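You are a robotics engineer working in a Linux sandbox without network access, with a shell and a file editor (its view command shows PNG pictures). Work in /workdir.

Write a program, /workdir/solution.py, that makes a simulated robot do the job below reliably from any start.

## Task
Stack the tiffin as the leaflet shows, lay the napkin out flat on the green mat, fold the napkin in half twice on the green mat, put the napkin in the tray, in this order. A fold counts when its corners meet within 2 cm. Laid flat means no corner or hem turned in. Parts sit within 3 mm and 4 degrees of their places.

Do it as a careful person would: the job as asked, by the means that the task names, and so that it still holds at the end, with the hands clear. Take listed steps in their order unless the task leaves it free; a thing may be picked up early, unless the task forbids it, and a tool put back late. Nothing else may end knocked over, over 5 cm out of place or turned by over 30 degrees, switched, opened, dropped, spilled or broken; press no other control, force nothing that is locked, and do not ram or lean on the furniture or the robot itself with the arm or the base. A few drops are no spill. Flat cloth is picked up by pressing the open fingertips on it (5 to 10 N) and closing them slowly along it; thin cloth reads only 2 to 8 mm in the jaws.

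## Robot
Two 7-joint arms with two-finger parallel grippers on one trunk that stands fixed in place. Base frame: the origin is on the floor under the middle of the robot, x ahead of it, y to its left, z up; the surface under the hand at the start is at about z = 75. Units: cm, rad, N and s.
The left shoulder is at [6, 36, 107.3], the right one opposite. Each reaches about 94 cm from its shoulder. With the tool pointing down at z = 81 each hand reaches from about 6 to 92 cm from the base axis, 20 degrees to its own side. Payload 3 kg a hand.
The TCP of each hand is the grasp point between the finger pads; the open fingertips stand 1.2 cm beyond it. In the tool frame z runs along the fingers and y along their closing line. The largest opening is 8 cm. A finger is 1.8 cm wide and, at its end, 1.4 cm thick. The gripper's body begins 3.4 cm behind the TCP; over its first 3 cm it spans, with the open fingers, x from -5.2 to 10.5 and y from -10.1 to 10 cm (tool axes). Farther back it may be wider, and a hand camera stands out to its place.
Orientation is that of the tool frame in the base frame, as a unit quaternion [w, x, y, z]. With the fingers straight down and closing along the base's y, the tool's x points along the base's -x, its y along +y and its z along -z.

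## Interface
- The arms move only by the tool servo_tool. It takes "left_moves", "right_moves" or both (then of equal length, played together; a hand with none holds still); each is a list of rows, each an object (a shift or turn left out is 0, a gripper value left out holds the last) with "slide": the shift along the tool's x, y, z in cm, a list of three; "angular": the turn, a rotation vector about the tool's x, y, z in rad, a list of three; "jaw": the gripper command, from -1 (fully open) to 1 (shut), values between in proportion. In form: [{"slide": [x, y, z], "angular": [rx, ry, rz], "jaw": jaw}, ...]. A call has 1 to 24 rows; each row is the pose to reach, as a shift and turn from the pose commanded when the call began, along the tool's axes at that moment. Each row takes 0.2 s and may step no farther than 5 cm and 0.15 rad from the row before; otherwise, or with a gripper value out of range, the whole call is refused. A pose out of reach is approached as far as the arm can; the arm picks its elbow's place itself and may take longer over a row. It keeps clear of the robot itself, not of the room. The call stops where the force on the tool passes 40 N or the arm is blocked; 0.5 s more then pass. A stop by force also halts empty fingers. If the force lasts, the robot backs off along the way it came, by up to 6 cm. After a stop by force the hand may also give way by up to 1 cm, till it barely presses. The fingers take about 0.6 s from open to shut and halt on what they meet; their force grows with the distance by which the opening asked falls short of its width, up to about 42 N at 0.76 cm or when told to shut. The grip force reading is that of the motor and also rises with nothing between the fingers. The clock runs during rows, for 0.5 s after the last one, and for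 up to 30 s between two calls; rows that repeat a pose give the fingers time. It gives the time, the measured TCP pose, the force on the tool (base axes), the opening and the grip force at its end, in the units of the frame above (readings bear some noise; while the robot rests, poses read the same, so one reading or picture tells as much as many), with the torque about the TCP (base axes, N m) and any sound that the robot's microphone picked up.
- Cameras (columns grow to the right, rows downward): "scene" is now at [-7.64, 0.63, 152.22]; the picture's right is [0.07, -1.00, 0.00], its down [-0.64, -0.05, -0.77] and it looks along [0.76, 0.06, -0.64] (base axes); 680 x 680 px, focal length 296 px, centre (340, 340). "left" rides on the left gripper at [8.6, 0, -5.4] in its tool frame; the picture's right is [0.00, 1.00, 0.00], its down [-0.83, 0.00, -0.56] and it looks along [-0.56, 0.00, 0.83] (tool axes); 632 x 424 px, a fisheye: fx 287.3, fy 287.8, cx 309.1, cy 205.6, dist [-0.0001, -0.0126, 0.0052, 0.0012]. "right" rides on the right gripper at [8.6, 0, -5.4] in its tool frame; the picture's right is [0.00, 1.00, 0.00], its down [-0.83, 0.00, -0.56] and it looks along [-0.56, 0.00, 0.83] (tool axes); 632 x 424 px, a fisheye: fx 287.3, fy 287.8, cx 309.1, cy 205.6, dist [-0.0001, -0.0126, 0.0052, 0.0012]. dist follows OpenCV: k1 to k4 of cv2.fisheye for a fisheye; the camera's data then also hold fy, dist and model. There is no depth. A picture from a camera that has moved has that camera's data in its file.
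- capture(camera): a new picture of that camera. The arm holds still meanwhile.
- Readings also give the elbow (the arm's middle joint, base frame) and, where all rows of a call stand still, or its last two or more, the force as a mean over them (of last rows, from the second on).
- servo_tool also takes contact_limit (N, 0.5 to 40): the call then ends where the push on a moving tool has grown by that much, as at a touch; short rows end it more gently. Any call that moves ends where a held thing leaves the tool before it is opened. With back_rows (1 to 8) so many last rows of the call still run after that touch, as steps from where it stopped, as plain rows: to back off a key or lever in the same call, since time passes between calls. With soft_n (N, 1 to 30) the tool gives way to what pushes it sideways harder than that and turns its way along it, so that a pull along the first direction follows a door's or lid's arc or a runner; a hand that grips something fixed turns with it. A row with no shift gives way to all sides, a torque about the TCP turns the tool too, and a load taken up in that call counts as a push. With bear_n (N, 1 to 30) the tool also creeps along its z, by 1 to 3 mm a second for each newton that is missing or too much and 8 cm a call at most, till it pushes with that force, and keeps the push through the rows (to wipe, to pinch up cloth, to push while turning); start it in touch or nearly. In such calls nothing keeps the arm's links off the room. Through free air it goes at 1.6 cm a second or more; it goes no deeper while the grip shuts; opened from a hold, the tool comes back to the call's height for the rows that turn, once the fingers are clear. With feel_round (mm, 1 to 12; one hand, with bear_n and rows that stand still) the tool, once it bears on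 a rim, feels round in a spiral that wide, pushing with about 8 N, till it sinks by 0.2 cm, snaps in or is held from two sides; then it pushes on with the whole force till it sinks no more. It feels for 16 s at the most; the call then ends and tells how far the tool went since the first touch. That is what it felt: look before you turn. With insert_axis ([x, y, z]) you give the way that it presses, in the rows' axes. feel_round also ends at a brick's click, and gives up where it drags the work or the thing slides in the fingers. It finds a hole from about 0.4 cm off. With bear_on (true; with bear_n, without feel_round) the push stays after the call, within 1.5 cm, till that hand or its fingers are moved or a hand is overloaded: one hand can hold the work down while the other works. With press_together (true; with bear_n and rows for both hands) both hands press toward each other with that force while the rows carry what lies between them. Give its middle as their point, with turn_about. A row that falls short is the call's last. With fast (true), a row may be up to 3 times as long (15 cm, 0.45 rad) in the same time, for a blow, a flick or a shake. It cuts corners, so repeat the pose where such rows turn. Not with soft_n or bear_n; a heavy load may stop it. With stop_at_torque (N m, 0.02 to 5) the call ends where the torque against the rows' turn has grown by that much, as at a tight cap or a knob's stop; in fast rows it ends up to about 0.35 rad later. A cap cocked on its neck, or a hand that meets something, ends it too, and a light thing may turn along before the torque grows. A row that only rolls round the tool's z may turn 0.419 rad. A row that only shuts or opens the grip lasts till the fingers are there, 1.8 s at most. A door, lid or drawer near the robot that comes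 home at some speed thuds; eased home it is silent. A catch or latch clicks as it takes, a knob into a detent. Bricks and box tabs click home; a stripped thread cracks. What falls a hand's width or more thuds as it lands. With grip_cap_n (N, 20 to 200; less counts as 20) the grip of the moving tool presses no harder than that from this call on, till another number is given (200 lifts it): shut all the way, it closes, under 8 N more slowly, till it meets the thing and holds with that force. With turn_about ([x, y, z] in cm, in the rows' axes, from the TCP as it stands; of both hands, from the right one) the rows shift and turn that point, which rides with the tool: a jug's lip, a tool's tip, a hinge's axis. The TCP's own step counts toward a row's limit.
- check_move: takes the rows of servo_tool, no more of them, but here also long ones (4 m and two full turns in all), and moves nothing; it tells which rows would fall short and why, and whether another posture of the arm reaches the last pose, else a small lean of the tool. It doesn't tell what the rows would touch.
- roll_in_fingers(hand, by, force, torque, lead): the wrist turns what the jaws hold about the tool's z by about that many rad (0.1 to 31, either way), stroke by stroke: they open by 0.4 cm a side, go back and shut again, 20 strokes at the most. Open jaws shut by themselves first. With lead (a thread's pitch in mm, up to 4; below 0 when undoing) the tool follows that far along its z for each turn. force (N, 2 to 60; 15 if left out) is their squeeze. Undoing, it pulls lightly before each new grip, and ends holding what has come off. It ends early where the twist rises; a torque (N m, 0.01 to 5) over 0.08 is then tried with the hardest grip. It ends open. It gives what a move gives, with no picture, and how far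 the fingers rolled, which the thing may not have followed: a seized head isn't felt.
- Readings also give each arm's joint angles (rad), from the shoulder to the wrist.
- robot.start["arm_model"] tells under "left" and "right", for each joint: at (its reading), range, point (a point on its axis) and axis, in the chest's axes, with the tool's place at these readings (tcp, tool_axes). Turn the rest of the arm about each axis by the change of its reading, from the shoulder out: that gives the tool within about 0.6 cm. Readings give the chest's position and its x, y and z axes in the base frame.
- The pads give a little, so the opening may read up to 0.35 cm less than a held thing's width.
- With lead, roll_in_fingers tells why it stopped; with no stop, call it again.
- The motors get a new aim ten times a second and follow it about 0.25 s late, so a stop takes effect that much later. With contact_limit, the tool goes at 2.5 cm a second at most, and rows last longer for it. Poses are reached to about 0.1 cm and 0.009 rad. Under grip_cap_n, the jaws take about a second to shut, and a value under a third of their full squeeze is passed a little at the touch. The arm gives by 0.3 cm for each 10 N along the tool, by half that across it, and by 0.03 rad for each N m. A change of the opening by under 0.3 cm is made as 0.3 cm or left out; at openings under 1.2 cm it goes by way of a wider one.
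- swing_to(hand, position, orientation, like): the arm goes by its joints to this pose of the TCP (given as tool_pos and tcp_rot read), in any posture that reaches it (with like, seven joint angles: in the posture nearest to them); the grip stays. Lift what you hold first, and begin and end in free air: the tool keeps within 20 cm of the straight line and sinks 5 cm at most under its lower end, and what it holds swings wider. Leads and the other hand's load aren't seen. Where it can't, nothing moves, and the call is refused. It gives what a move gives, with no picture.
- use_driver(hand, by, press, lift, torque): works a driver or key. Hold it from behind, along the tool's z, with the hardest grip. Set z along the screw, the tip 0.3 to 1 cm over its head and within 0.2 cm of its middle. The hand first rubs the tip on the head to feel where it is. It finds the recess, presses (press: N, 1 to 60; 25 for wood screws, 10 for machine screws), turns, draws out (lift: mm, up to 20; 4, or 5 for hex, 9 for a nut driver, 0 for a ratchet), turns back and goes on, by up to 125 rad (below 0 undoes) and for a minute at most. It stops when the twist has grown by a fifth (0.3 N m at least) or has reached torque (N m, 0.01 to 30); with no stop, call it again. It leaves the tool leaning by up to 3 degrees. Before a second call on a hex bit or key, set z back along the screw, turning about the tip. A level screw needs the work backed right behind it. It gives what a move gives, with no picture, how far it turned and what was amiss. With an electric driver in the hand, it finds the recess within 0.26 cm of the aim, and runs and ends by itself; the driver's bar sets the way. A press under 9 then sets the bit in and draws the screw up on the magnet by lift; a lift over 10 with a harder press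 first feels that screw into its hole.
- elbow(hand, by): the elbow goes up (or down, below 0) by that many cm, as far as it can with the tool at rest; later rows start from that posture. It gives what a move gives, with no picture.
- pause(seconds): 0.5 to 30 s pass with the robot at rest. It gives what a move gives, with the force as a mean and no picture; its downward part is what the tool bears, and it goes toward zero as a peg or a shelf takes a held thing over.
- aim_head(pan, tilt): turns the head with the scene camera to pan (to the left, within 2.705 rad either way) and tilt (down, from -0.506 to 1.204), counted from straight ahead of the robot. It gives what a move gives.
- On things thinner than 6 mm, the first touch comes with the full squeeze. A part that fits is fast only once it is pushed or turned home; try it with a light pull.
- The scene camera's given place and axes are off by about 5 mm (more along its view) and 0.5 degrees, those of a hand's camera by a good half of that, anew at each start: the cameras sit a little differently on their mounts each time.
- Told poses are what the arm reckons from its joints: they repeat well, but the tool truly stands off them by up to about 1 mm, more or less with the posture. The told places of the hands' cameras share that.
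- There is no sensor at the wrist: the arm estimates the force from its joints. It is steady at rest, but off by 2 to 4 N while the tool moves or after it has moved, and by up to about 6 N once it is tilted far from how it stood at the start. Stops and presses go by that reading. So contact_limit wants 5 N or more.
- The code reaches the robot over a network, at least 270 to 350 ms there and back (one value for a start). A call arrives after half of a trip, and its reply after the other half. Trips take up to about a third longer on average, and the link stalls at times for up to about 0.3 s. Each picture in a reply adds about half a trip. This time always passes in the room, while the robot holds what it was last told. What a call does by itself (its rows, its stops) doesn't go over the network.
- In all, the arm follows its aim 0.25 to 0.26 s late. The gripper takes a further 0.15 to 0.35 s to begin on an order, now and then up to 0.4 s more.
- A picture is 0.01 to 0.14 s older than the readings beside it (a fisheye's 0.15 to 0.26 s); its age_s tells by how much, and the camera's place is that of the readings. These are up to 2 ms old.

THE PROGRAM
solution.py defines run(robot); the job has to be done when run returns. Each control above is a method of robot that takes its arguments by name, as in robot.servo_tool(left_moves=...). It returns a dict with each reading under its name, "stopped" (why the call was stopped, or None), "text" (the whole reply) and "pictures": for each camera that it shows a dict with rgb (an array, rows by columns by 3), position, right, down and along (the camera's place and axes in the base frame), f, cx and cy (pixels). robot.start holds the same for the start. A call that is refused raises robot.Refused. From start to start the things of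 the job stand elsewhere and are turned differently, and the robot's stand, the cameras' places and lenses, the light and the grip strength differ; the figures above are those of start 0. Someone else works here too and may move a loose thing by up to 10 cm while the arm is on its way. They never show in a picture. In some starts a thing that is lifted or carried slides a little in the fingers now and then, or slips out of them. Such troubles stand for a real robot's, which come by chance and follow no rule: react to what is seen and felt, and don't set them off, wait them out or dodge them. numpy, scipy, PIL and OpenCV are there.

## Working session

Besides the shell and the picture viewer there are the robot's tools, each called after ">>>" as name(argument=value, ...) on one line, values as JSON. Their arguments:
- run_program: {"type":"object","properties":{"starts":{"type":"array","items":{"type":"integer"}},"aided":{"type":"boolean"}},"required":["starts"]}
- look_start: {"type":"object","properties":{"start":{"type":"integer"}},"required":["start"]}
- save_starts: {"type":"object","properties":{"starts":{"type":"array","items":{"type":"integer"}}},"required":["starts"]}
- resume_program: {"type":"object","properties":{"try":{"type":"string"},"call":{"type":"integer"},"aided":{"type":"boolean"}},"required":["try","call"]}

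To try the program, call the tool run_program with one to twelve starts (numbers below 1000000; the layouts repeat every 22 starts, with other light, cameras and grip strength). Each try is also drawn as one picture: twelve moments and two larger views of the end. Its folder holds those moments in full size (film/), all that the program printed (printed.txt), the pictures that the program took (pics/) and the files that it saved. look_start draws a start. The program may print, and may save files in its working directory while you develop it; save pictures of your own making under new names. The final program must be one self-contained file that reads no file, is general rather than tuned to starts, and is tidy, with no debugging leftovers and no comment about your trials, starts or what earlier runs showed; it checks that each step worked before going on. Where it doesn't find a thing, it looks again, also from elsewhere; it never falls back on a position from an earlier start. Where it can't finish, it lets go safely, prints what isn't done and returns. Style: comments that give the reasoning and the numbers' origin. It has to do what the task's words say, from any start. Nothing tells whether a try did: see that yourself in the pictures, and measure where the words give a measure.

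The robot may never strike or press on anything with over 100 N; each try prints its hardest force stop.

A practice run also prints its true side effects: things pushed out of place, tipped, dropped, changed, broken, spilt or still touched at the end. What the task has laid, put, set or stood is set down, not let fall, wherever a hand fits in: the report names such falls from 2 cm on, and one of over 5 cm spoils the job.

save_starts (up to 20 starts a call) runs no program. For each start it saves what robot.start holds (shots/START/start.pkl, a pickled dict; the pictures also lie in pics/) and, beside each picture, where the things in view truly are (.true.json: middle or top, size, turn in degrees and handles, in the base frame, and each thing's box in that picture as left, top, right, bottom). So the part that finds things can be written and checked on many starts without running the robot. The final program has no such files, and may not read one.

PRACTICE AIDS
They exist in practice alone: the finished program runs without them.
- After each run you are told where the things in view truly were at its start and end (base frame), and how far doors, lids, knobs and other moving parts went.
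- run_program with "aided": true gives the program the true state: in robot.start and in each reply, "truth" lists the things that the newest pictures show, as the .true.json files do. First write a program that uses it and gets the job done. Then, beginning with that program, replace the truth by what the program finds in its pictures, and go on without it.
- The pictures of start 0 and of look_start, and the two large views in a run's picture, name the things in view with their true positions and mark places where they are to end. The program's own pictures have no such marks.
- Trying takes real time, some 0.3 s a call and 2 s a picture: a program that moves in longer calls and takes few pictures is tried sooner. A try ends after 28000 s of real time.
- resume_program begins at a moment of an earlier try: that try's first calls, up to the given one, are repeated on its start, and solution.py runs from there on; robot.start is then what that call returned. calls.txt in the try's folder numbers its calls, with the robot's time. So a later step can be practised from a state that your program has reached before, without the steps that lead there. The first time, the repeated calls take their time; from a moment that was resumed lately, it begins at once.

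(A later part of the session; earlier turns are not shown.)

View /workdir/runs/064_start72/film.png

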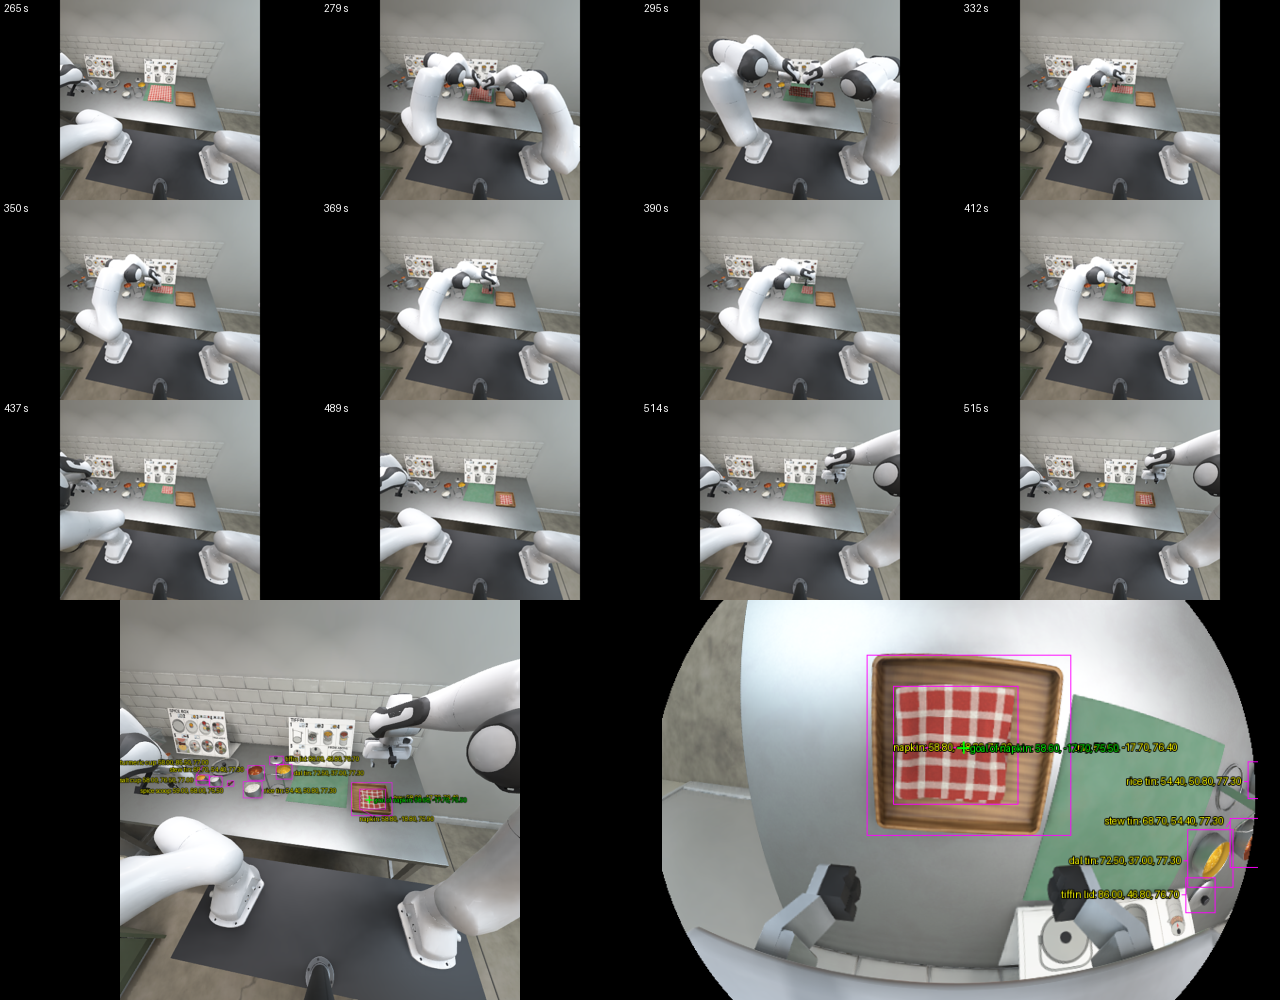

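```bash
cd /workdir && cat src/f_sight.py src/d_cell.py
```

```text
# ---------------------------------------------------------------- seeing the napkin and the tray

NAPKIN = 27.2       # its side, measured lying flat
PITCH = 2.92        # nine pale stripes, 0.9 wide, run each way this far apart
MARGINS = (1.45, 2.4)       # from the outer stripes' middles to the hems
TRAY = 21.0         # the tray's side, with walls 0.6 thick and 2.8 high round a floor 0.5 thick
TRAY_RIM, TRAY_FLOOR = TABLE + 2.8, TABLE + 0.5


def redness(rgb):
    """About 0.45 on the napkin's checks, and near 0 or below on steel, wood, food and the mat in any light."""
    r, g, b = np.moveaxis(rgb + 6.0, -1, 0)
    return (r - g) / (r + g) - (g - b) / (g + b)


def disc(radius):
    return cv2.getStructuringElement(cv2.MORPH_ELLIPSE, (2 * round(radius) + 1,) * 2)


def edge_in_lane(border, through, out, width=0.9):
    """The farthest point along `out` that the border reaches within a lane through the given point."""
    offsets = border - through
    aside = np.abs(offsets @ across(out))
    return through + out * (offsets[aside <= max(width, aside.min())] @ out).max()


Tip = collections.namedtuple('Tip', 'place out likeness')


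class Sight:
    """The napkin's outline as a picture shows it from above."""

    def __init__(self, picture, centre, z=MAT + 0.15):
        self.plan = plan = Plan(centre, 32.0, 0.125)
        seen = picture.sees(plan.at(z))
        self.red = cv2.GaussianBlur(redness(picture.colours(plan.at(z))) * seen, (0, 0), 0.8)
        checks = self.red[self.red > 0.15]
        level = 0.45 * np.percentile(checks, 75) if len(checks) > 300 else 1.0
        # The pale stripes between the checks are 0.9 wide.
        mask = cv2.morphologyEx((self.red > level).astype(np.uint8), cv2.MORPH_OPEN, disc(1))
        mask = cv2.morphologyEx(mask, cv2.MORPH_CLOSE, disc(1.0 / plan.cell))
        self.border, self.area = plan.outline(mask)
        self.found = self.area > 40
        if self.found:
            self.centre = self.border.mean(0)
            self.whole = plan.read(cv2.erode(seen.astype(np.uint8), disc(4), borderValue=0), self.border).min() > 0.5

    def tips(self):
        """The points that stick out of the outline, as Tip(place, outward direction, likeness to a true corner)."""
        steps = np.linalg.norm(np.diff(self.border, axis=0), axis=1)
        run = np.r_[0.0, np.cumsum(steps)]
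        ring = np.stack([np.interp(np.arange(0, run[-1], 0.2), run, xy) for xy in self.border.T], 1)
        chords = [np.roll(ring, shift, 0) - ring for shift in (-17, 17)]       # 3.4 cm to either side
        bend = np.array([(bearing(behind) - bearing(ahead)) % (2 * PI) for ahead, behind in zip(*chords)])
        tips = []
        for k in np.flatnonzero((bend == ndimage.minimum_filter1d(bend, 21, mode='wrap')) & (bend < 2.4)):
            edges = [np.roll(ring, -k, 0)[way * np.arange(4, 20)] for way in (1, -1)]
            ways = np.array([unit(edge[8:].mean(0) - edge[:8].mean(0)) for edge in edges])
            likeness = 0.0
            if abs(ways[0] @ ways[1]) < 0.6:
                vertex = np.linalg.solve([across(way) for way in ways],
                                         [across(way) @ edge.mean(0) for way, edge in zip(ways, edges)])
                likeness = self.likeness(vertex, ways) if dist(vertex, ring[k]) < 1.2 else 0.0
            tips.append(Tip(ring[k], -unit(chords[0][k] / np.linalg.norm(chords[0][k]) + unit(chords[1][k])), likeness))
        return tips

    def likeness(self, vertex, ways):
        """How well the checks between two edges match those at a corner (a correlation).

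        The stripes are 0.9 wide and 2.92 apart, and the first is centred 1.45 or 2.4 inside a hem.
        A fold's edge seldom runs along the stripes, and more seldom at such a distance.
        """
        steps = np.arange(0.4, 4.6, 0.2)
        patch = self.plan.read(self.red, vertex + steps[:, None, None] * ways[0] + steps[:, None] * ways[1])
        bands = [np.clip(2.5 * np.abs(nearest_turn(steps - first, 0, 2.92)) - 0.6, 0, 1)
                 for first in (1.25, 1.45, 1.65, 2.2, 2.4, 2.6)]
        return max(np.corrcoef(patch.ravel(), np.outer(a, b).ravel())[0, 1] for a in bands for b in bands)


def quadratic(xy):
    x, y = np.moveaxis(xy / 14.0, -1, 0)
    return np.stack([np.ones_like(x), x, y, x * x, x * y, y * y], -1)


class Square:
    """Where the hems of a mostly open napkin would lie with nothing turned in, read from its stripes."""

    def __init__(self, sight):
        self.origin, self.border = sight.centre, sight.border
        inside = cv2.fillPoly(np.zeros(sight.red.shape, np.uint8),
                              [np.round((sight.border - sight.plan.origin) / sight.plan.cell)[:, ::-1].astype(np.int32)], 1)
        depth = (cv2.distanceTransform(inside, cv2.DIST_L2, 5) * sight.plan.cell)[::2, ::2]
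        xy, red, cell = sight.plan.xy[::2, ::2] - self.origin, sight.red[::2, ::2], 2 * sight.plan.cell
        body = depth > 0.4
        pale = (red[body].mean() - red) * body
        spectrum = np.abs(np.fft.fft2(pale * depth, (512, 512)))
        waves = np.stack(np.meshgrid(*[2 * PI * np.fft.fftfreq(512, cell)] * 2, indexing='ij'), -1)
        spectrum[np.abs(np.linalg.norm(waves, axis=-1) * PITCH / (2 * PI) - 1) > 0.15] = 0
        first = waves.reshape(-1, 2)[spectrum.argmax()]
        second = waves.reshape(-1, 2)[(spectrum * (np.abs(waves @ first) < 0.5 * first @ first)).argmax()]
        points, models, follows = xy[body], [], True
        for wave in (first, second):
            beat = ndimage.gaussian_filter(pale * np.exp(-1j * xy @ wave), 1.5 / cell)[body]
            model, miss = self.follow(points, beat)
            model[1:3] += wave * 14.0
            models.append(model * PITCH / (2 * PI))
            follows &= np.abs(miss) < 0.7
        self.fit = follows.mean()
        # Where the stripes break off short of the outline, that is a flap's fold and no hem.
        trust = 0.3 + follows[spatial.cKDTree(points).query(sight.border - self.origin)[1]]
        border = quadratic(sight.border - self.origin) @ np.transpose(models)
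        low = np.array([self.first_hem(run, trust + 0.2 * (sight.border[:, 0] < self.origin[0])) for run in border.T])
        self.back = np.linalg.lstsq(quadratic(quadratic(points) @ np.transpose(models) - low - NAPKIN / 2), points, rcond=None)[0]
        self.excess = np.abs(border - low - NAPKIN / 2).max() - NAPKIN / 2
        ring = np.array([(-1, -1), (1, -1), (1, 1), (-1, 1)]) * NAPKIN / 2
        if np.linalg.det(self.back[1:3]) < 0:
            ring = ring[::-1]
        # Side 0 faces the robot, then come the right, the far and the left side; side k runs from corner k to k + 1.
        self.ring = np.roll(ring, -np.argmin(self.place(ring + np.roll(ring, -1, 0))[:, 0]), 0)
        self.corners = self.place(self.ring)
        self.centre = self.corners.mean(0)
        self.hems = np.array([self.on_side(k, share) for k in range(4) for share in np.arange(0, 1, 1 / 14)])
        offsets = self.hems[:, None] - sight.border
        self.feet = sight.border[np.linalg.norm(offsets, axis=-1).argmin(1)]
        self.gaps = np.linalg.norm(self.hems - self.feet, axis=1) * (sight.plan.read(inside, self.hems) < 0.5)

    @staticmethod
    def follow(points, beat):
        """The stripes' phase as a quadratic, grown from the middle outwards; and what it misses by."""
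        terms, radius = quadratic(points), np.linalg.norm(points, axis=1)
        model = np.r_[np.angle(beat[radius < 3].sum()), np.zeros(5)]
        stiffness = np.diag([0, 0.01, 0.01, 0.3, 0.3, 0.3]) * np.abs(beat).mean() * 50
        for reach in np.repeat([4, 6, 8, 10, 12, 15, 20], 3):
            miss = np.angle(beat * np.exp(-1j * terms @ model))
            weights = np.abs(beat) * np.exp(-(miss / 0.7) ** 2) * (radius < reach)
            model += np.linalg.solve(terms.T * weights @ terms + stiffness + 1e-9 * np.eye(6), terms.T @ (weights * miss) - stiffness @ model)
        return model, miss

    @staticmethod
    def first_hem(run, weights):
        """Of the places that the stripes allow for the hems, that which most of the outline keeps to."""
        def merit(low):
            beyond = np.abs(run - low - NAPKIN / 2) - NAPKIN / 2
            return weights @ (np.exp(-(beyond / 0.45) ** 2) - 2.0 * (beyond > 0.8))

        return max((PITCH * n - margin for n in range(-9, 1) for margin in MARGINS), key=merit)

    def place(self, uv):
        return self.origin + quadratic(np.asarray(uv, float)) @ self.back

    def on_side(self, k, share):
        return self.place(self.ring[k] + (self.ring[(k + 1) % 4] - self.ring[k]) * share)


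class Quad:
    """Four straight sides fitted to an outline.

    Side 0 faces the robot, then come the right, the far and the left side; side k runs from corner k to k + 1.
    """

    def __init__(self, border):
        self.border = border
        centre, turn, size = bounding_box(border)
        self.out, reach = [], []
        for k in range(4):
            out = heading(turn + PI + k * PI / 2)
            lanes = np.linspace(-0.35, 0.35, 15) * size[(k + 1) % 2]
            edge = np.array([edge_in_lane(border, centre + across(out) * lane, out, 0.3) for lane in lanes])
            slopes = [(b - a) @ out / ((b - a) @ across(out)) for a, b in itertools.combinations(edge, 2)]
            self.out.append(unit(out - across(out) * np.clip(np.median(slopes), -0.4, 0.4)))
            reach.append(np.median(edge @ self.out[k]))
        self.corners = np.array([np.linalg.solve([self.out[k - 1], self.out[k]], [reach[k - 1], reach[k]])
                                 for k in range(4)])
        self.centre = self.corners.mean(0)
        self.lengths = np.linalg.norm(np.roll(self.corners, -1, 0) - self.corners, axis=1)
        self.gaps = np.linalg.norm(border - self.corners[:, None], axis=-1).min(1)      # corners turned in
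        self.excess = (border @ np.transpose(self.out) - reach).max()                   # flaps sticking out

    def on_side(self, k, share):
        return self.corners[k] + (self.corners[(k + 1) % 4] - self.corners[k]) * share


def find_tray(picture, centre):
    """(middle, turn) of the tray, the one large orange-brown square on the table; or None."""
    plan = Plan(centre, 32.0, 0.2)
    rgb = cv2.GaussianBlur(picture.colours(plan.at(TRAY_RIM)), (0, 0), 1.0) + 6.0
    wood = (rgb[..., 0] > 1.4 * rgb[..., 2]) & (rgb[..., 0] > 1.1 * rgb[..., 1]) & (redness(rgb) < 0.15)
    border, area = plan.outline(ndimage.binary_opening(wood & picture.sees(plan.at(TRAY_RIM)), iterations=2))
    if area < 100:
        return None
    middle, turn, size = bounding_box(border)
    return (middle, turn) if np.abs(size - TRAY).max() < 1.8 else None


# ---------------------------------------------------------------- the robot at its table

OVER = 97.0     # a hand at this height clears the stacked tiffin (90.5), even with a tin (4.6) hanging from it


def hand_boxes(opening):
    """Middles and half sizes of boxes round the fingers, knuckles, body, camera and wrist (tool frame)."""
    y = opening / 2
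    spans = np.array([((-1.0, 1.0), (-y - 1.5, y + 1.5), (-1.0, 1.2)),
                      ((-1.3, 1.3), (-y - 3.6, y + 3.6), (-3.4, -1.0)),
                      ((-5.2, 5.2), (-10.1, 10.1), (-13.0, -3.4)),
                      ((5.2, 10.5), (-3.5, 3.5), (-10.0, -3.4)),
                      ((-6.0, 6.0), (-6.0, 6.0), (-30.0, -13.0))])
    return spans.mean(2), np.ptp(spans, axis=2) / 2


def gap_to(points, p, opening):
    """The least distance from the points to a hand in this pose."""
    middles, halves = hand_boxes(opening)
    beyond = np.abs(((points - p[:3]) @ tool_axes(p))[:, None] - middles) - halves
    return np.linalg.norm(np.maximum(beyond, 0.0), axis=-1).min()


def apart(p, q):
    """Whether hands in these poses keep the 3 cm from each other that the robot asks for."""
    points = np.concatenate([middle + half * box_points(*[(-1, 1)] * 3, count=(5, 9, 3)) for middle, half in zip(*hand_boxes(8))])
    return gap_to(q[:3] + points @ tool_axes(q).T, p, 8) > 3.0


def reaches(hand, p):
    """The arm is not quite straight, and its last joint (-3.65 to 2.08 on the left) is off its stops."""
    return stretch(hand, p) < 70.5 and -3.3 < SIDE[hand] * (p[3] - azimuth(hand, p)) < 1.85


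class Cell:
    """Takes pictures, knows what stands where, and keeps the hands clear of it."""

    def __init__(self, robot):
        self.arms = Arms(robot)
        self.mounts = {hand: np.zeros(6) for hand in HANDS}
        self.mat = None
        self.obstacles = {}

    def picture(self, hand):
        data = self.arms.robot.capture(camera=hand)['pictures'][hand]
        return Picture(data, self.arms.at[hand], self.arms.width(hand), self.mounts[hand])

    def clearance(self, p, opening, ignore=()):
        """The least distance from a hand in this pose to the known things, and from its body to the table."""
        points = np.concatenate([points for name, points in self.obstacles.items() if name not in ignore])
        (middles, halves), up = hand_boxes(opening), tool_axes(p)[2]
        return min(gap_to(points, p, opening), p[2] + (middles @ up - halves @ np.abs(up))[2:].min() - TABLE)

    @staticmethod
    def parked(hand):
        return pose((30.0, 64.0 * SIDE[hand]), 104.0)

    def park(self, hand):
        """Takes the hand out to its side, where a wrist that has flipped over is swung back."""
        arms, goal = self.arms, self.parked(hand)
        if dist(arms.at[hand][:3], goal[:3]) > 1:
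            self.fly({hand: goal})
        joints = arms.reply[hand + '_joint angles']
        if abs(joints[4]) > 1.5 or joints[5] < 0 or dist(arms.at[hand][:3], goal[:3]) > 2:
            print('SWING', hand, joints)
            arms.at[hand] = goal
            arms.note(arms.robot.swing_to(hand=hand, position=goal[:3].tolist(), orientation=[0, 0, 1, 0],
                                          like=[azimuth(hand, goal), 0, 0, 2.2, 0, 1.0, azimuth(hand, goal)]))

    def fly(self, goals, **options):
        """Takes the hands up, across and down to {hand: pose}."""
        arms = self.arms
        if 'opening' in options and min(arms.at[hand][2] for hand in goals) < TABLE + 8:
            arms.rise(goals, TABLE + 9)     # the fingers move only clear of things
        return arms.move({hand: [shifted(p, z=max(p[2], OVER)) for p in (arms.at[hand], goal)] + [goal]
                          for hand, goal in goals.items()}, **options)

    def travel(self, hand, goal, **options):
        """Takes one hand to the goal. The other gets out of the way first, unless it holds something."""
        if not self.arms.holds(OTHER[hand]):
            self.park(OTHER[hand])
        return self.fly({hand: goal}, **options)

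    def look(self, hand, target, height=30.0, turn=0.0, back=9.0):
        self.travel(hand, view_pose(hand, np.asarray(target, float), height, turn, back), opening=8)
        return self.picture(hand)

    def survey(self):
        """Finds the mat and, by its edges seen from several sides, how the hands' cameras are mounted."""
        for hand, y in (('left', 8), ('right', -25), ('left', 40), ('right', 0)):
            mat = rough_mat(self.look(hand, (64, y), 38, back=14))
            if mat is None:
                continue
            views = {hand: self.mat_views(hand, mat) for hand in (hand, OTHER[hand])}
            self.mat, self.mounts, quality = calibrate(views, mat)
            if quality > 0.7:
                break
        else:
            raise GiveUp('the green mat is not to be seen')
        # The leaflet stands right behind the mat, is up to 4 cm wider on a side and leans back 0.6 cm a cm.
        leaflet = box_points((0, 0), (-23, 23), (0, 27), count=(1, 24, 14))
        leaflet[:, 0] = self.mat[3] / 2 + 0.4 + 0.6 * leaflet[:, 2]
        self.obstacles['leaflet'] = turned(leaflet, self.mat[2]) + lifted(self.mat[:2], TABLE)

    def mat_views(self, hand, mat):
        """Two views from above and two from close by: only near and far together tell a shift from a turn."""
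        pictures = [self.look(hand, mat[:2], turn=turn) for turn in (-SIDE[hand], SIDE[hand])]
        near_edge = mat[:2] - heading(mat[2]) * (mat[3] / 2 - 1)
        for turn in (0.8, -0.8):
            low = pose(near_edge, MAT + 5, mat[2] + turn)
            if len(pictures) == 2:
                self.travel(hand, low)
            else:
                self.arms.go(hand, low)
            pictures.append(self.picture(hand))
        return pictures
```

```bash
cd /workdir && cat src/e_tiffin.py; cat dev/x8.py dev/dbg.py dev/ed.py dev/brief.py dev/m2.py dev/mockbase.py
```

```text
# ---------------------------------------------------------------- the tiffin

# The order is the leaflet's. Sizes were measured in pictures and by touch; heights count from the table.
PARTS = ('rice tin', 'dal tin', 'stew tin', 'lid')
NEST = 3.9          # a tin is 4.6 high and sinks 0.7 into the one below
FLOOR = 0.3         # the carrier's base plate
BASE = circle(4.52, 0.4)
FRAME = joined(line((6.1, -2.5, 7.5), (6.1, 2.5, 7.5)),     # the bail hangs towards x, the posts stand along y
               *(line((x, y, 2.0), (x, y, 12.0)) for x in (-0.8, 0.8) for y in (-5.0, 5.0)))

# The wire of a part's rim, that rim's height, the radius and height of the grip, the opening for it,
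# and the least swing in the fingers that a picture shows for sure (the fingers hide half of the lid).
Kind = collections.namedtuple('Kind', 'rim height radius grip opening swing')
# A tin is pinched by its wall, with the fingertips just short of the food; the lid by its knob (2.3 wide).
TIN = Kind(joined(circle(4.55, 0.0), circle(4.67, 0.0)), height=4.58, radius=4.64, grip=4.2, opening=2.0, swing=0.07)
LID = Kind(circle(4.76, 0.0, 64), height=0.8, radius=0.0, grip=3.0, opening=5.0, swing=0.14)


def kind_of(name):
    return LID if name == 'lid' else TIN


def food_in(pictures, xy):
    """Green and blue as shares of red are about 0.45 and 0.2 in stew, 0.75 and 0.2 in dal, 0.95 and 0.9 in rice."""
    red, green, blue = colour_at(pictures, xy, 2.0, TABLE + 3.5)
    return 'rice tin' if blue > 0.6 * red else 'dal tin' if green > 0.6 * red else 'stew tin'


def has_knob(pictures, xy):
    """The black knob is about half as bright as the lid round it."""
    return colour_at(pictures, xy, 0.5, TABLE + 3.4).sum() < 0.7 * colour_at(pictures, xy, 3.0, TABLE + 1.4).sum()


def find_parts(pictures, centre, half):
    """{name: xy} of the tins and the lid. True rims fit by 0.4 and more, chance ones by 0.3 at most."""
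    found = {}
    for fit, xy in best_places(pictures, TIN.rim, centre, half, 6, TABLE + TIN.height):
        if fit > 0.33:
            found.setdefault(food_in(pictures, xy), xy)
    for fit, xy in best_places(pictures, LID.rim, centre, half, 6, TABLE + LID.height):
        if fit > 0.3 and has_knob(pictures, xy):
            found.setdefault('lid', xy)
    return found


def top_ring(count):
    """The topmost circle of the carrier with so many parts in it."""
    kind = kind_of(PARTS[count - 1])
    return kind.rim + [0, 0, FLOOR + NEST * (count - 1) + kind.height] if count else BASE


def find_stack(pictures, count, centre, half):
    """(fit, axis, the way that the bail hangs): the ring gives likely places, posts and bail decide."""
    ring = top_ring(count)
    return max((fit_turning(pictures, joined(ring, FRAME), xy) for _, xy in best_places(pictures, ring, centre, half, 6)),
               key=lambda found: found[0])


class Tiffin:
    """Stacks the tins and the lid in the carrier, with the hand on whose side it stands."""

    def __init__(self, cell):
        self.cell, self.arms = cell, cell.arms
        self.hand = self.axis = self.bail = None
        self.places = {}
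        self.count = 0

    def stack(self):
        if not any(self.look_round(hand) for hand in HANDS):
            raise GiveUp('the carrier is not to be seen')
        failures = 0
        while self.count < len(PARTS):
            name = PARTS[self.count]
            if name in self.places and self.put_on(name):
                continue
            failures += 1
            if failures > 12 or not self.look_round(self.hand):
                raise GiveUp(f'the {name} could not be stacked')
        if not (self.press_home() or self.press_home()):
            raise GiveUp('the lid does not go down')

    def look_round(self, hand):
        """Finds the carrier and the loose parts anew, if need be from three more sides. True if the carrier is seen."""
        side, seen = SIDE[hand], False
        centre = self.cell.mat[:2] + (0, 32 * side)
        for turns in ((1.2, 0.0, -1.2), (-0.6, 1.6, 0.6)):
            pictures = [self.cell.look(hand, centre + shift, 32, side * turn)
                        for turn, shift in zip(turns, ((0, 4 * side), (-9, -2 * side), (6, -6 * side)))]
            places = find_parts(pictures, centre, (32, 28))
            # A part that is nowhere on the table may have got into the carrier without being seen there.
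            counts = [self.count] + [self.count + 1] * (self.hand is not None and PARTS[self.count] not in places)
            (fit, axis, bail), count = max(((find_stack(pictures, count, centre, (26, 22)), count) for count in counts),
                                           key=lambda found: found[0][0])
            if fit > 0.27:      # the carrier fits by 0.35 and more, other things by 0.22 at most
                self.hand, self.axis, self.bail, self.count, seen = hand, axis, bail, count, True
                self.places = {name: xy for name, xy in places.items() if name in PARTS[count:] and dist(xy, axis) > 5}
                self.note_obstacles()
                if len(self.places) == len(PARTS) - count:
                    break
        return seen

    def note_obstacles(self):
        posts = box_points((-0.8, 0.8), (-5.6, 5.6), (1, 14), (2, 2, 10))
        bail = box_points((1, 6.4), (-5.6, 5.6), (7, 11.5), (4, 7, 2))
        tins = [circle(4.8, FLOOR + NEST * k + 0.7)[0] for k in range(self.count + 1)]
        obstacles = self.cell.obstacles
        obstacles['tiffin'] = turned(np.concatenate([posts, bail] + tins), self.bail) + lifted(self.axis, TABLE)
        for name in PARTS:
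            obstacles.pop(name, None)
        for name, xy in self.places.items():
            obstacles[name] = np.r_[circle(4.8, kind_of(name).height)[0], [[0, 0, 3.5]]] + lifted(xy, TABLE)

    def plan(self, name):
        """The hand's pose for taking the part and its yaw for setting it in, or None.

        A tin goes in held on the side away from the bail, where the gripper's body passes between the posts.
        The lid can lie so far off that the fingers have to lean.
        """
        kind, hand, xy = kind_of(name), self.hand, self.places[name]
        easy = azimuth(hand, self.axis) - 0.7 * SIDE[hand]      # the middle of the wrist's range
        leans = (0.0,) if kind is TIN else (0.0, 0.2, 0.4, 0.6, -0.2, -0.4, -0.6)
        best, best_merit = None, -math.inf
        for yaw, side, lean in itertools.product(np.arange(-4.5, 4.5, 0.13), (1, -1), leans):
            take = pose(xy + across(heading(yaw)) * side * kind.radius, TABLE + kind.grip, yaw, heading(yaw) * lean)
            yaw_in = nearest_turn(self.bail + side * PI / 2, easy) if kind is TIN else nearest_turn(self.bail, yaw, PI)
            if not reaches(hand, take) or not reaches(hand, pose(self.axis, TABLE + 8, yaw_in)):
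                continue
            gap = self.cell.clearance(take, kind.opening, ignore=(name,))
            merit = min(gap, 3.0) - 3 * abs(lean) - 0.2 * abs(yaw - yaw_in) - 0.2 * abs(yaw - easy)
            if gap > 0.4 and merit > best_merit:
                best, best_merit = (take, yaw_in), merit
        return best

    def take(self, name):
        """Looks at the part from just above, follows it if it has moved, and grips it. Gives the plan, or None."""
        arms, hand, kind = self.arms, self.hand, kind_of(name)
        for _ in range(3):
            plan = self.plan(name)
            if plan is None:
                return None
            take, yaw_in = plan
            self.cell.travel(hand, shifted(take, z=take[2] + 5), opening=kind.opening)
            picture = self.cell.picture(hand)
            fit, xy = best_places([picture], kind.rim, self.places[name], 2.0, z=TABLE + kind.height)[0]
            if fit < 0.27:
                return None
            shift, self.places[name] = xy - self.places[name], xy
            if np.linalg.norm(shift) < 0.8:
                take = shifted(take, shift)
                if arms.go(hand, shifted(take, z=take[2] + 3), take, step=1.0, contact_limit=6):
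                    arms.jaws([hand], 0, 0)
                    if arms.holds(hand):
                        return take, yaw_in
                    arms.jaws([hand], kind.opening)
                return None
        return None

    def put_on(self, name):
        """Takes the part to the carrier and sets it in. True if it is then seen in its place."""
        arms, hand, kind = self.arms, self.hand, kind_of(name)
        plan = self.take(name)
        if plan is None:
            return False
        take, yaw_in = plan
        rim = turned(lifted(self.places.pop(name), TABLE + kind.height) - take[:3], yaw_in - take[3])
        put = pose(self.axis - rim[:2], TABLE + FLOOR + NEST * self.count + kind.grip, yaw_in,
                   turned(lifted(take[4:], 0.0), yaw_in - take[3]))
        if not (self.cell.travel(hand, shifted(put, z=OVER), step=2.5) and self.set_in(put, kind, rim)):
            if arms.holds(hand):
                self.cell.travel(hand, shifted(take, z=take[2] + 3), step=2.5)
                arms.touch([hand], take[2] - 1.0)
            self.let_go(kind)
            return False
        self.let_go(kind)
        fit, xy = best_places([self.cell.picture(hand)], top_ring(self.count + 1), self.axis, 1.5)[0]
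        if fit < 0.27 or dist(xy, self.axis) > 0.8:
            return False
        # Only a shift beyond a part's play in its seat (1.5 mm) means that the carrier has moved.
        self.axis = self.axis + unit(xy - self.axis) * max(dist(xy, self.axis) - 0.15, 0.0)
        self.count += 1
        self.note_obstacles()
        return True

    def press_home(self):
        """A light push on the knob seats a lid that has wedged askew. True if it is then down."""
        arms, hand = self.arms, self.hand
        knob = pose(self.axis, TABLE + FLOOR + 3 * NEST + 3.5 + TIP, arms.at[hand][3])
        self.cell.travel(hand, shifted(knob, z=knob[2] + 1.8), opening=0)
        arms.touch([hand], knob[2] - 0.8)
        ring = [shifted(knob, heading(turn) * 0.15, arms.at[hand][2]) for turn in np.arange(8) * PI / 2]
        arms.play({hand: [(p, None) for p in ring + [arms.at[hand]] * 2]}, bear_n=8)
        high = arms.at[hand][2] - knob[2]
        arms.rise([hand], OVER)
        return abs(high) < 0.5

    def let_go(self, kind):
        self.arms.jaws([self.hand], kind.opening - 0.5, None)
        self.arms.rise([self.hand], OVER, step=2.5)

    def set_in(self, put, kind, rim):
        """Lowers the held part to its seat, unless it has swung in the fingers or the carrier has gone."""
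        arms, hand = self.arms, self.hand
        picture = self.cell.picture(hand)
        fit, slide, swing = fit_in_hand(picture, kind.rim + rim)
        if not arms.holds(hand) or fit > 0.2 and abs(swing) > kind.swing:
            return False
        if fit > 0.2 and np.linalg.norm(slide) > 0.35:      # less than that is within the fit's own error
            put = shifted(put, -slide[:2], put[2] - slide[2])
        picture.hide(arms.at[hand][:3] + rim + np.r_[circle(4.8, 0.0)[0], circle(4.8, -kind.height)[0]])
        if best_places([picture], top_ring(self.count), self.axis, 0.3)[0][0] < 0.15:
            return False
        z = TABLE + 14.5 + kind.grip
        for shift in (0.0, 0.3, -0.3):
            aim = shifted(put, heading(self.bail) * shift)
            arms.go(hand, shifted(aim, z=max(z, arms.at[hand][2])), shifted(aim, z=z))
            self.lower(aim, kind)
            high = arms.at[hand][2] - put[2]
            # On its seat it stops within 0.3 of the height reckoned, on the rim below it 0.7 higher.
            if not arms.holds(hand) or not 0.45 < high < 1.3:
                return arms.holds(hand) and -0.7 < high <= 0.45
            z = put[2] + 2.0
            arms.rise([hand], z)
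        return False

    def lower(self, put, kind):
        """Lowers the held part till it bears.

        The posts leave a tin 1 mm a side, and one that comes 3 mm off their middle wedges in their flared
        ends (12.5 to 14 high). A wiggle lets it slide in; a smaller one does the same at the seat.
        """
        along, sideways = heading(self.bail), across(heading(self.bail))
        rows, z = [], self.arms.at[self.hand][2]
        while z > put[2] - 0.8:
            foot, phase = z - kind.grip - TABLE, len(rows) * PI / 2
            flare = np.interp(foot, (10.8, 12.0, 13.6, 14.4), (0.0, 0.33, 0.33, 0.0)) * (kind is TIN)
            nest = np.interp(z - put[2], (0.0, 0.4, 1.0, 1.3), (0.0, 0.15, 0.15, 0.0))
            rows.append((shifted(put, sideways * flare * math.sin(phase) + along * nest * math.cos(phase), z), None))
            z -= 0.15 if flare or z < put[2] + 1.8 else 0.5
        self.arms.play({self.hand: rows}, contact_limit=6)
import os, re
LIMIT = 330
PEEK = [False]
m = re.search(r'start(\d+)', os.getcwd()); START = int(m[1]) if m else 0
def peek(self, tag):
    if PEEK[0]:
        log('   @', tag)
        self.cell.picture(min(HANDS, key=lambda h: self.arms.at[h][2] + 0.1 * abs(self.arms.at[h][1])))
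Fingers.peek = peek
def peeking(cls, name):
    f = getattr(cls, name)
    def g(self, *a, **k):
        r = f(self, *a, **k)
        self.peek(name)
        return r
    setattr(cls, name, g)
for n in ('gather', 'sweep', 'stroke'): peeking(Fingers, n)
_look = Napkin.look
def look(self, *a, **k):
    s = _look(self, *a, **k)
    if self.arms.reply['time_s'] > LIMIT and not PEEK[0]: raise GiveUp('time')
    return s
Napkin.look = look
_ou = Napkin.open_up
def open_up(self, sight):
    if self.arms.reply['time_s'] > LIMIT - 130: raise GiveUp('time')
    return _ou(self, sight)
Napkin.open_up = open_up
def variant(n):
    v = {60: 0, 61: 1, 62: 2, 63: 3, 64: 4, 65: 5, 66: 6, 67: 7, 68: 3, 69: 5, 70: 6, 72: 0}.get(START, START % 8)
    n.PINCH, n.RUN = (4.8, 2.8) if v & 1 else (6.0, 3.3)
    n.INSET = 3.5 if v & 2 else 6.8
    n.SPAN = 4.8 if v & 4 else 6.2
    log('VARIANT', n.PINCH, n.INSET, n.SPAN)
def main(robot):
    cell = Cell(robot)
    cell.survey()
    log('mat', cell.mat, 'mounts', [list(np.round(cell.mounts[h], 4)) for h in HANDS].__repr__().replace('np.float64', ''))
    fake_tiffin(cell)
    n = Napkin(cell)
    variant(n)
    n.find_tray()
    flat = n.spread()
    log('FLAT', cell.arms.reply['time_s'])
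    PEEK[0] = True
    strip = n.fold_across(flat)
    quarter = strip and n.fold_along(strip)
    quarter and n.put_in_tray(quarter)


# ======== dev only
np.set_printoptions(suppress=True, linewidth=200)
def _r(x):
    if isinstance(x, (np.ndarray, np.floating, float)): return np.round(x, 2)
    if isinstance(x, dict): return {k: _r(v) for k, v in x.items()}
    if isinstance(x, (tuple, list)): return '(' + ' '.join(str(_r(v)) for v in x) + ')'
    return x
def run(robot):
    import traceback
    try:
        main(robot)
    except GiveUp as e:
        log('GIVEUP', e)
    except Exception:
        log('CRASH', traceback.format_exc()[-900:])
def log(*a):
    with open('log.txt', 'a') as f:
        f.write(' '.join(str(_r(x)) for x in a).replace('array', '') + '\n')

_note = Arms.note
def note(self, r):
    extra = [l for l in r['text'].split('\n') if not l.startswith(('left_', 'right_', 'time_s', 'chest', 'head', 'taken', 'left joints', 'right joints', 'truth', 'stops so far'))]
    if extra and r.get('stopped') is not None and 'changed by as much' not in r['stopped'] or (extra and not r.get('stopped') and hasattr(self, 'reply')):
        log('   !!', r.get('time_s'), str(extra)[:300])
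    return _note(self, r)
Arms.note = note

def truth(r, name, key='centre'):
    for t in r.get('truth', []):
        if t['name'] == name and key in t:
            return t

def nap(a, cam, tag=''):
    r = a.robot.capture(camera=cam)
    t = truth(r, 'napkin')
    if t:
        c = np.array(t['own_corners'])
        log('   NAP', tag, t['own_corners'], 'open', t['lies_open'], 'top', t['top_z'], 'sides', np.round(np.linalg.norm(c - np.roll(c, -1, 0), axis=1), 1))
        return c
    log('   NAP', tag, 'not seen')

def say(a, tag, hands=HANDS):
    r = a.reply
    for h in hands:
        log(tag, h, 't', r['time_s'], a.at[h], 'F', r[h + '_wrist_force'], 'w', r[h + '_gripper_width'], 'q7', r[h + '_joint angles'][6], (r['stopped'] or '')[:20])
def sub(f, a, b):
    f = '/workdir/' + f
    s = open(f).read(); assert s.count(a) == 1, (f, a, s.count(a)); open(f, 'w').write(s.replace(a, b))
def block(f, start, end, text):
    f = '/workdir/' + f
    s = open(f).read(); a = s.index(start); b = s.index(end, a + 1) if end else len(s)
    open(f, 'w').write(s[:a] + text + s[b:])
G, H, F, D = 'src/g_cloth.py', 'src/h_napkin.py', 'src/f_sight.py', 'src/d_cell.py'
import sys,re
run=sys.argv[1]
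for s in sys.argv[2:]:
    print('==',s); last=None; after=''
    for l in open(f'/workdir/runs/{run}_start{s}/log.txt'):
        l=re.sub(r'(\d\.\d)\d+(?=[ \],)])',lambda m:m[0] if 'open' in l or 'square' in l else m[1],l); l=re.sub(r' +',' ',l).strip()
        if l.startswith(('mat','tips','tip ','second','tight','. gather True','. lay True','draw_home','pic1 ')): continue
        if l.startswith('after'): after=l[6:]; continue
        if l.startswith('stroke'): print('  s',l.split()[1],l.split()[2],end=';'); continue
        m=re.match(r'pic(\d+) \w t(\d+) (.*?) open ([\d.]+) top ([\d.]+).*max ([\d.]+)',l)
        if m:
            if float(m[4])<0.55 and 'FLAT' not in globals().get('seen','') : 
                if m[4]!='0.26': print('  ',m[4],end=';')
                continue
            if m[3]!=last: print('  p%s t%s %s | %s top %s%s %s'%(m[1],m[2],m[3],m[4],m[5],' max '+m[6] if float(m[6])<12 else '',after))
            last=m[3]; after=''; continue
        if l.startswith('FLAT'): seen='FLAT'
        print(l.replace('(the readings are from after the stop)','').replace('out of reach, approached as far as the arm can','OOR')[:150])
    seen=''
exec(open('/workdir/dev/mockbase.py').read())
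print = lambda *a: None
for y0 in (2.5, -7.5, 12.5, 22.5):
    m, cell, n = setup(y0)
    m.poly, m.square = sq(52.5, y0 - 14, -0.15, 24)
    n.find_tray()
    m.poly = np.array([(51, -11.5), (76, -13), (76, 11), (72, 6), (59, 6.5)]) + (0, y0)
    s = n.look(); look = n.look
    def wide(*a): m.poly, m.square = sq(52.5, y0 - 14, -0.15, 24); return look()
    f = n.fingers.drag
    def drag(*a): r = f(*a); _print('drag', r, np.round(a, 1), cell.arms.at); return r
    n.fingers.drag = drag
    n.look = wide; m.stage = 'home'; _print('home', n.draw_home(s)); n.look = look; n.fingers.put_down()
    m.stage = 'smooth'; f = n.fingers.stroke
    def stroke(*a, **k):
        r = f(*a, **k); _print('   ', r, np.round(a[0], 1), np.round(a[1], 1), end=';'); return r
    n.fingers.stroke = stroke
    for far, near in ((25.2, 0), (27.2, 2), (27.2, 0)):
        m.poly, m.square = sq(51.2, y0 - 15.1, 0, far, near); s = n.look()
        def flat(*a): m.poly, m.square = sq(51.2, y0 - 15.1, 0); return look()
        n.look = flat; s, Q = n.smooth(s, Square(s)); n.look = look; _print()
    m.stage = 'fold1'; m.poly = rect(64.0, 77.7, n.lane - 13.6, n.lane + 13.6); strip = n.fold_across(Q)
    m.stage = 'fold2'; m.poly = rect(64.0, 77.7, n.lane, n.lane + 13.6); q = n.fold_along(strip); _print(q is not None)
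    m.stage = 'tray'; _print(n.put_in_tray(q))
    _print(y0, 't', round(m.t))
    for k, v in m.worst.items(): _print('   ', k, v)
"""dry run of the napkin code: ideal arms, painted pictures"""
exec(open('/workdir/dev/off.py').read())
SHAKE = True; START = 0
class Mock:
    def __init__(s, y0):
        s.y0 = y0; s.P = {h: np.array([58., 30 * SIDE[h], 105]) for h in HANDS}; s.R = {h: np.diag([-1., 1, -1]) for h in HANDS}; s.w = {h: 8. for h in HANDS}
        s.t = 0; s.start = s.reply(); s.poly = np.array([(83,-24),(87.7,-24),(89,-30),(91.6,-40.3),(82,-44.5),(75,-34),(83,-29)]) + (0, y0 - 2.5); s.cell = None; s.square = (np.zeros(2), 0.3); s.worst = {}
    def reply(s, stopped=None):
        r = {'stopped': stopped, 'text': '', 'time_s': s.t}
        for h in HANDS:
            q = Rotation.from_matrix(s.R[h]).as_quat(); r[h + '_tool_pos'] = s.P[h].copy(); r[h + '_tcp_rot'] = [q[3], *q[:3]]; r[h + '_gripper_width'] = s.w[h]; r[h + '_wrist_force'] = 0; r[h + '_joint angles'] = [0, 0, 0, 2, 0, 1, 0]
        return r
    def servo_tool(s, contact_limit=None, bear_n=None, fast=False, **m):
        stop = None; paths = {}
        for h in HANDS:
            rows = m.get(h + '_moves')
            if not rows: continue
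            assert 1 <= len(rows) <= 24
            P0, R0 = s.P[h], s.R[h]; s.t += 0.2 * len(rows) / len(m) + 0.8 / len(m)
            for r in rows:
                P = P0 + R0 @ r['slide']; R = R0 @ Rotation.from_rotvec(r['angular']).as_matrix()
                assert dist(P, s.P[h]) <= (15 if fast else 5) and np.linalg.norm(Rotation.from_matrix(s.R[h].T @ R).as_rotvec()) <= 0.15, (h, P, s.P[h])
                s.P[h], s.R[h] = P, R
                if 'jaw' in r: s.w[h] = max(4 * (1 - r['jaw']), 0.2)
                q = Rotation.from_matrix(R).as_quat(); p = pose_from(P, [q[3], *q[:3]], s.cell.arms.at[h][3])
                if s.cell.obstacles:
                    for k, v, bad in (('stretch', stretch(h, p), lambda v: v > 71), ('clear', -s.cell.clearance(p, s.w[h]), lambda v: v > -0.3), ('wrist', SIDE[h] * (p[3] - azimuth(h, p)), lambda v: v > 2.1)):
                        key = (s.stage, h, k)
                        if bad(v) and v > s.worst.get(key, (-99,))[0]: s.worst[key] = (round(v, 2), p.round(2))
                if contact_limit and P[2] < 76.5: stop = 'touch'; break
                if contact_limit and P[2] > 90 and dist(s.P['left'], s.P['right']) > 23: stop = 'touch'; break
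                paths.setdefault(h, []).append((p, s.w[h]))
        n = max([len(v) for v in paths.values()] + [0])
        for i in range(n):
            pp = {h: paths[h][min(i, len(paths[h]) - 1)] if h in paths else (pose_from(s.P[h], s.reply()[h + '_tcp_rot'], 0), 0) for h in HANDS}
            if dist(pp['left'][0][:3], pp['right'][0][:3]) < 40:
                mi, ha = hand_boxes(pp['left'][1]); pts = np.concatenate([a + b * box_points(*[(-1, 1)] * 3, (5, 5, 5)) for a, b in zip(mi, ha)]); pts = pp['left'][0][:3] + pts @ tool_axes(pp['left'][0]).T
                mi, ha = hand_boxes(pp['right'][1]); g = np.linalg.norm(np.maximum(np.abs(((pts - pp['right'][0][:3]) @ tool_axes(pp['right'][0]))[:, None] - mi) - ha, 0), axis=-1).min()
                key = (s.stage, 'hands')
                if g < 3.5 and -g > s.worst.get(key, (-99,))[0]: s.worst[key] = (round(-g, 2), pp['left'][0].round(2), pp['right'][0].round(2))
        return s.reply(stop)
    def capture(s, camera):
        c, n = math.cos(CAMERA_TILT), math.sin(CAMERA_TILT); C = s.R[camera] @ np.array([[0, 1, 0], [-c, 0, -n], [-n, 0, c]]).T
        d = dict(position=s.P[camera] + s.R[camera] @ CAMERA, right=C[:, 0], down=C[:, 1], along=C[:, 2], f=287.3, fy=287.8, cx=309.1, cy=205.6, dist=np.zeros(4), rgb=np.full((424, 632, 3), 150, np.uint8))
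        p = Picture(d, s.cell.arms.at[camera], 8, np.zeros(6))
        def paint(poly, z, col):
            pts = np.concatenate([np.linspace(a, b, 30) for a, b in zip(poly, np.roll(poly, -1, 0))]); cv2.fillPoly(d['rgb'], [(p.project(lifted(pts, z)) * 16).astype(np.int32)], col, shift=4)
        paint(turned(lifted(rect(-10.5, 10.5, -10.5, 10.5), 0), -0.3)[:, :2] + (57, s.y0 - 33), TRAY_RIM, (160, 120, 80)); keep = d['rgb'].copy(); paint(s.poly, 75.4, (170, 60, 55)); mask = (d['rgb'] != keep).any(-1)
        o, a = s.square
        for k in range(-3, 13):
            for r in (rect(1 + 2.92 * k, 1.9 + 2.92 * k, -9, 36), rect(-9, 36, 1 + 2.92 * k, 1.9 + 2.92 * k)): paint(turned(lifted(r, 0), a)[:, :2] + o, 75.4, (190, 150, 140))
        d['rgb'][~mask] = keep[~mask]
        return {'pictures': {camera: d}}
rect = lambda a, b, c, d: np.array([(a, c), (b, c), (b, d), (a, d)], float)

import builtins; _print = builtins.print
def sq(x, y, a, far=27.2, near=0): return turned(lifted(rect(near, far, 0, 27.2), 0), a)[:, :2] + (x, y), (np.array([x, y]), a)
def setup(y0):
    m = Mock(y0); cell = m.cell = Cell(m); cell.mat = np.array([66.55, y0, 0, 32.4, 34.8]); m.stage = 'start'
    leaflet = box_points((0, 0), (-23, 23), (0, 27), count=(1, 24, 14)); leaflet[:, 0] = 16.6 + 0.6 * leaflet[:, 2]; cell.obstacles['leaflet'] = leaflet + (66.55, y0, 75)
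    t = Tiffin(cell); t.axis = cell.mat[:2] + (-8.5, 24.5); t.bail = 0.0; t.count = 4; t.note_obstacles()
    n = Napkin(cell); n.place = cell.mat[:2].copy()
    return m, cell, n
```

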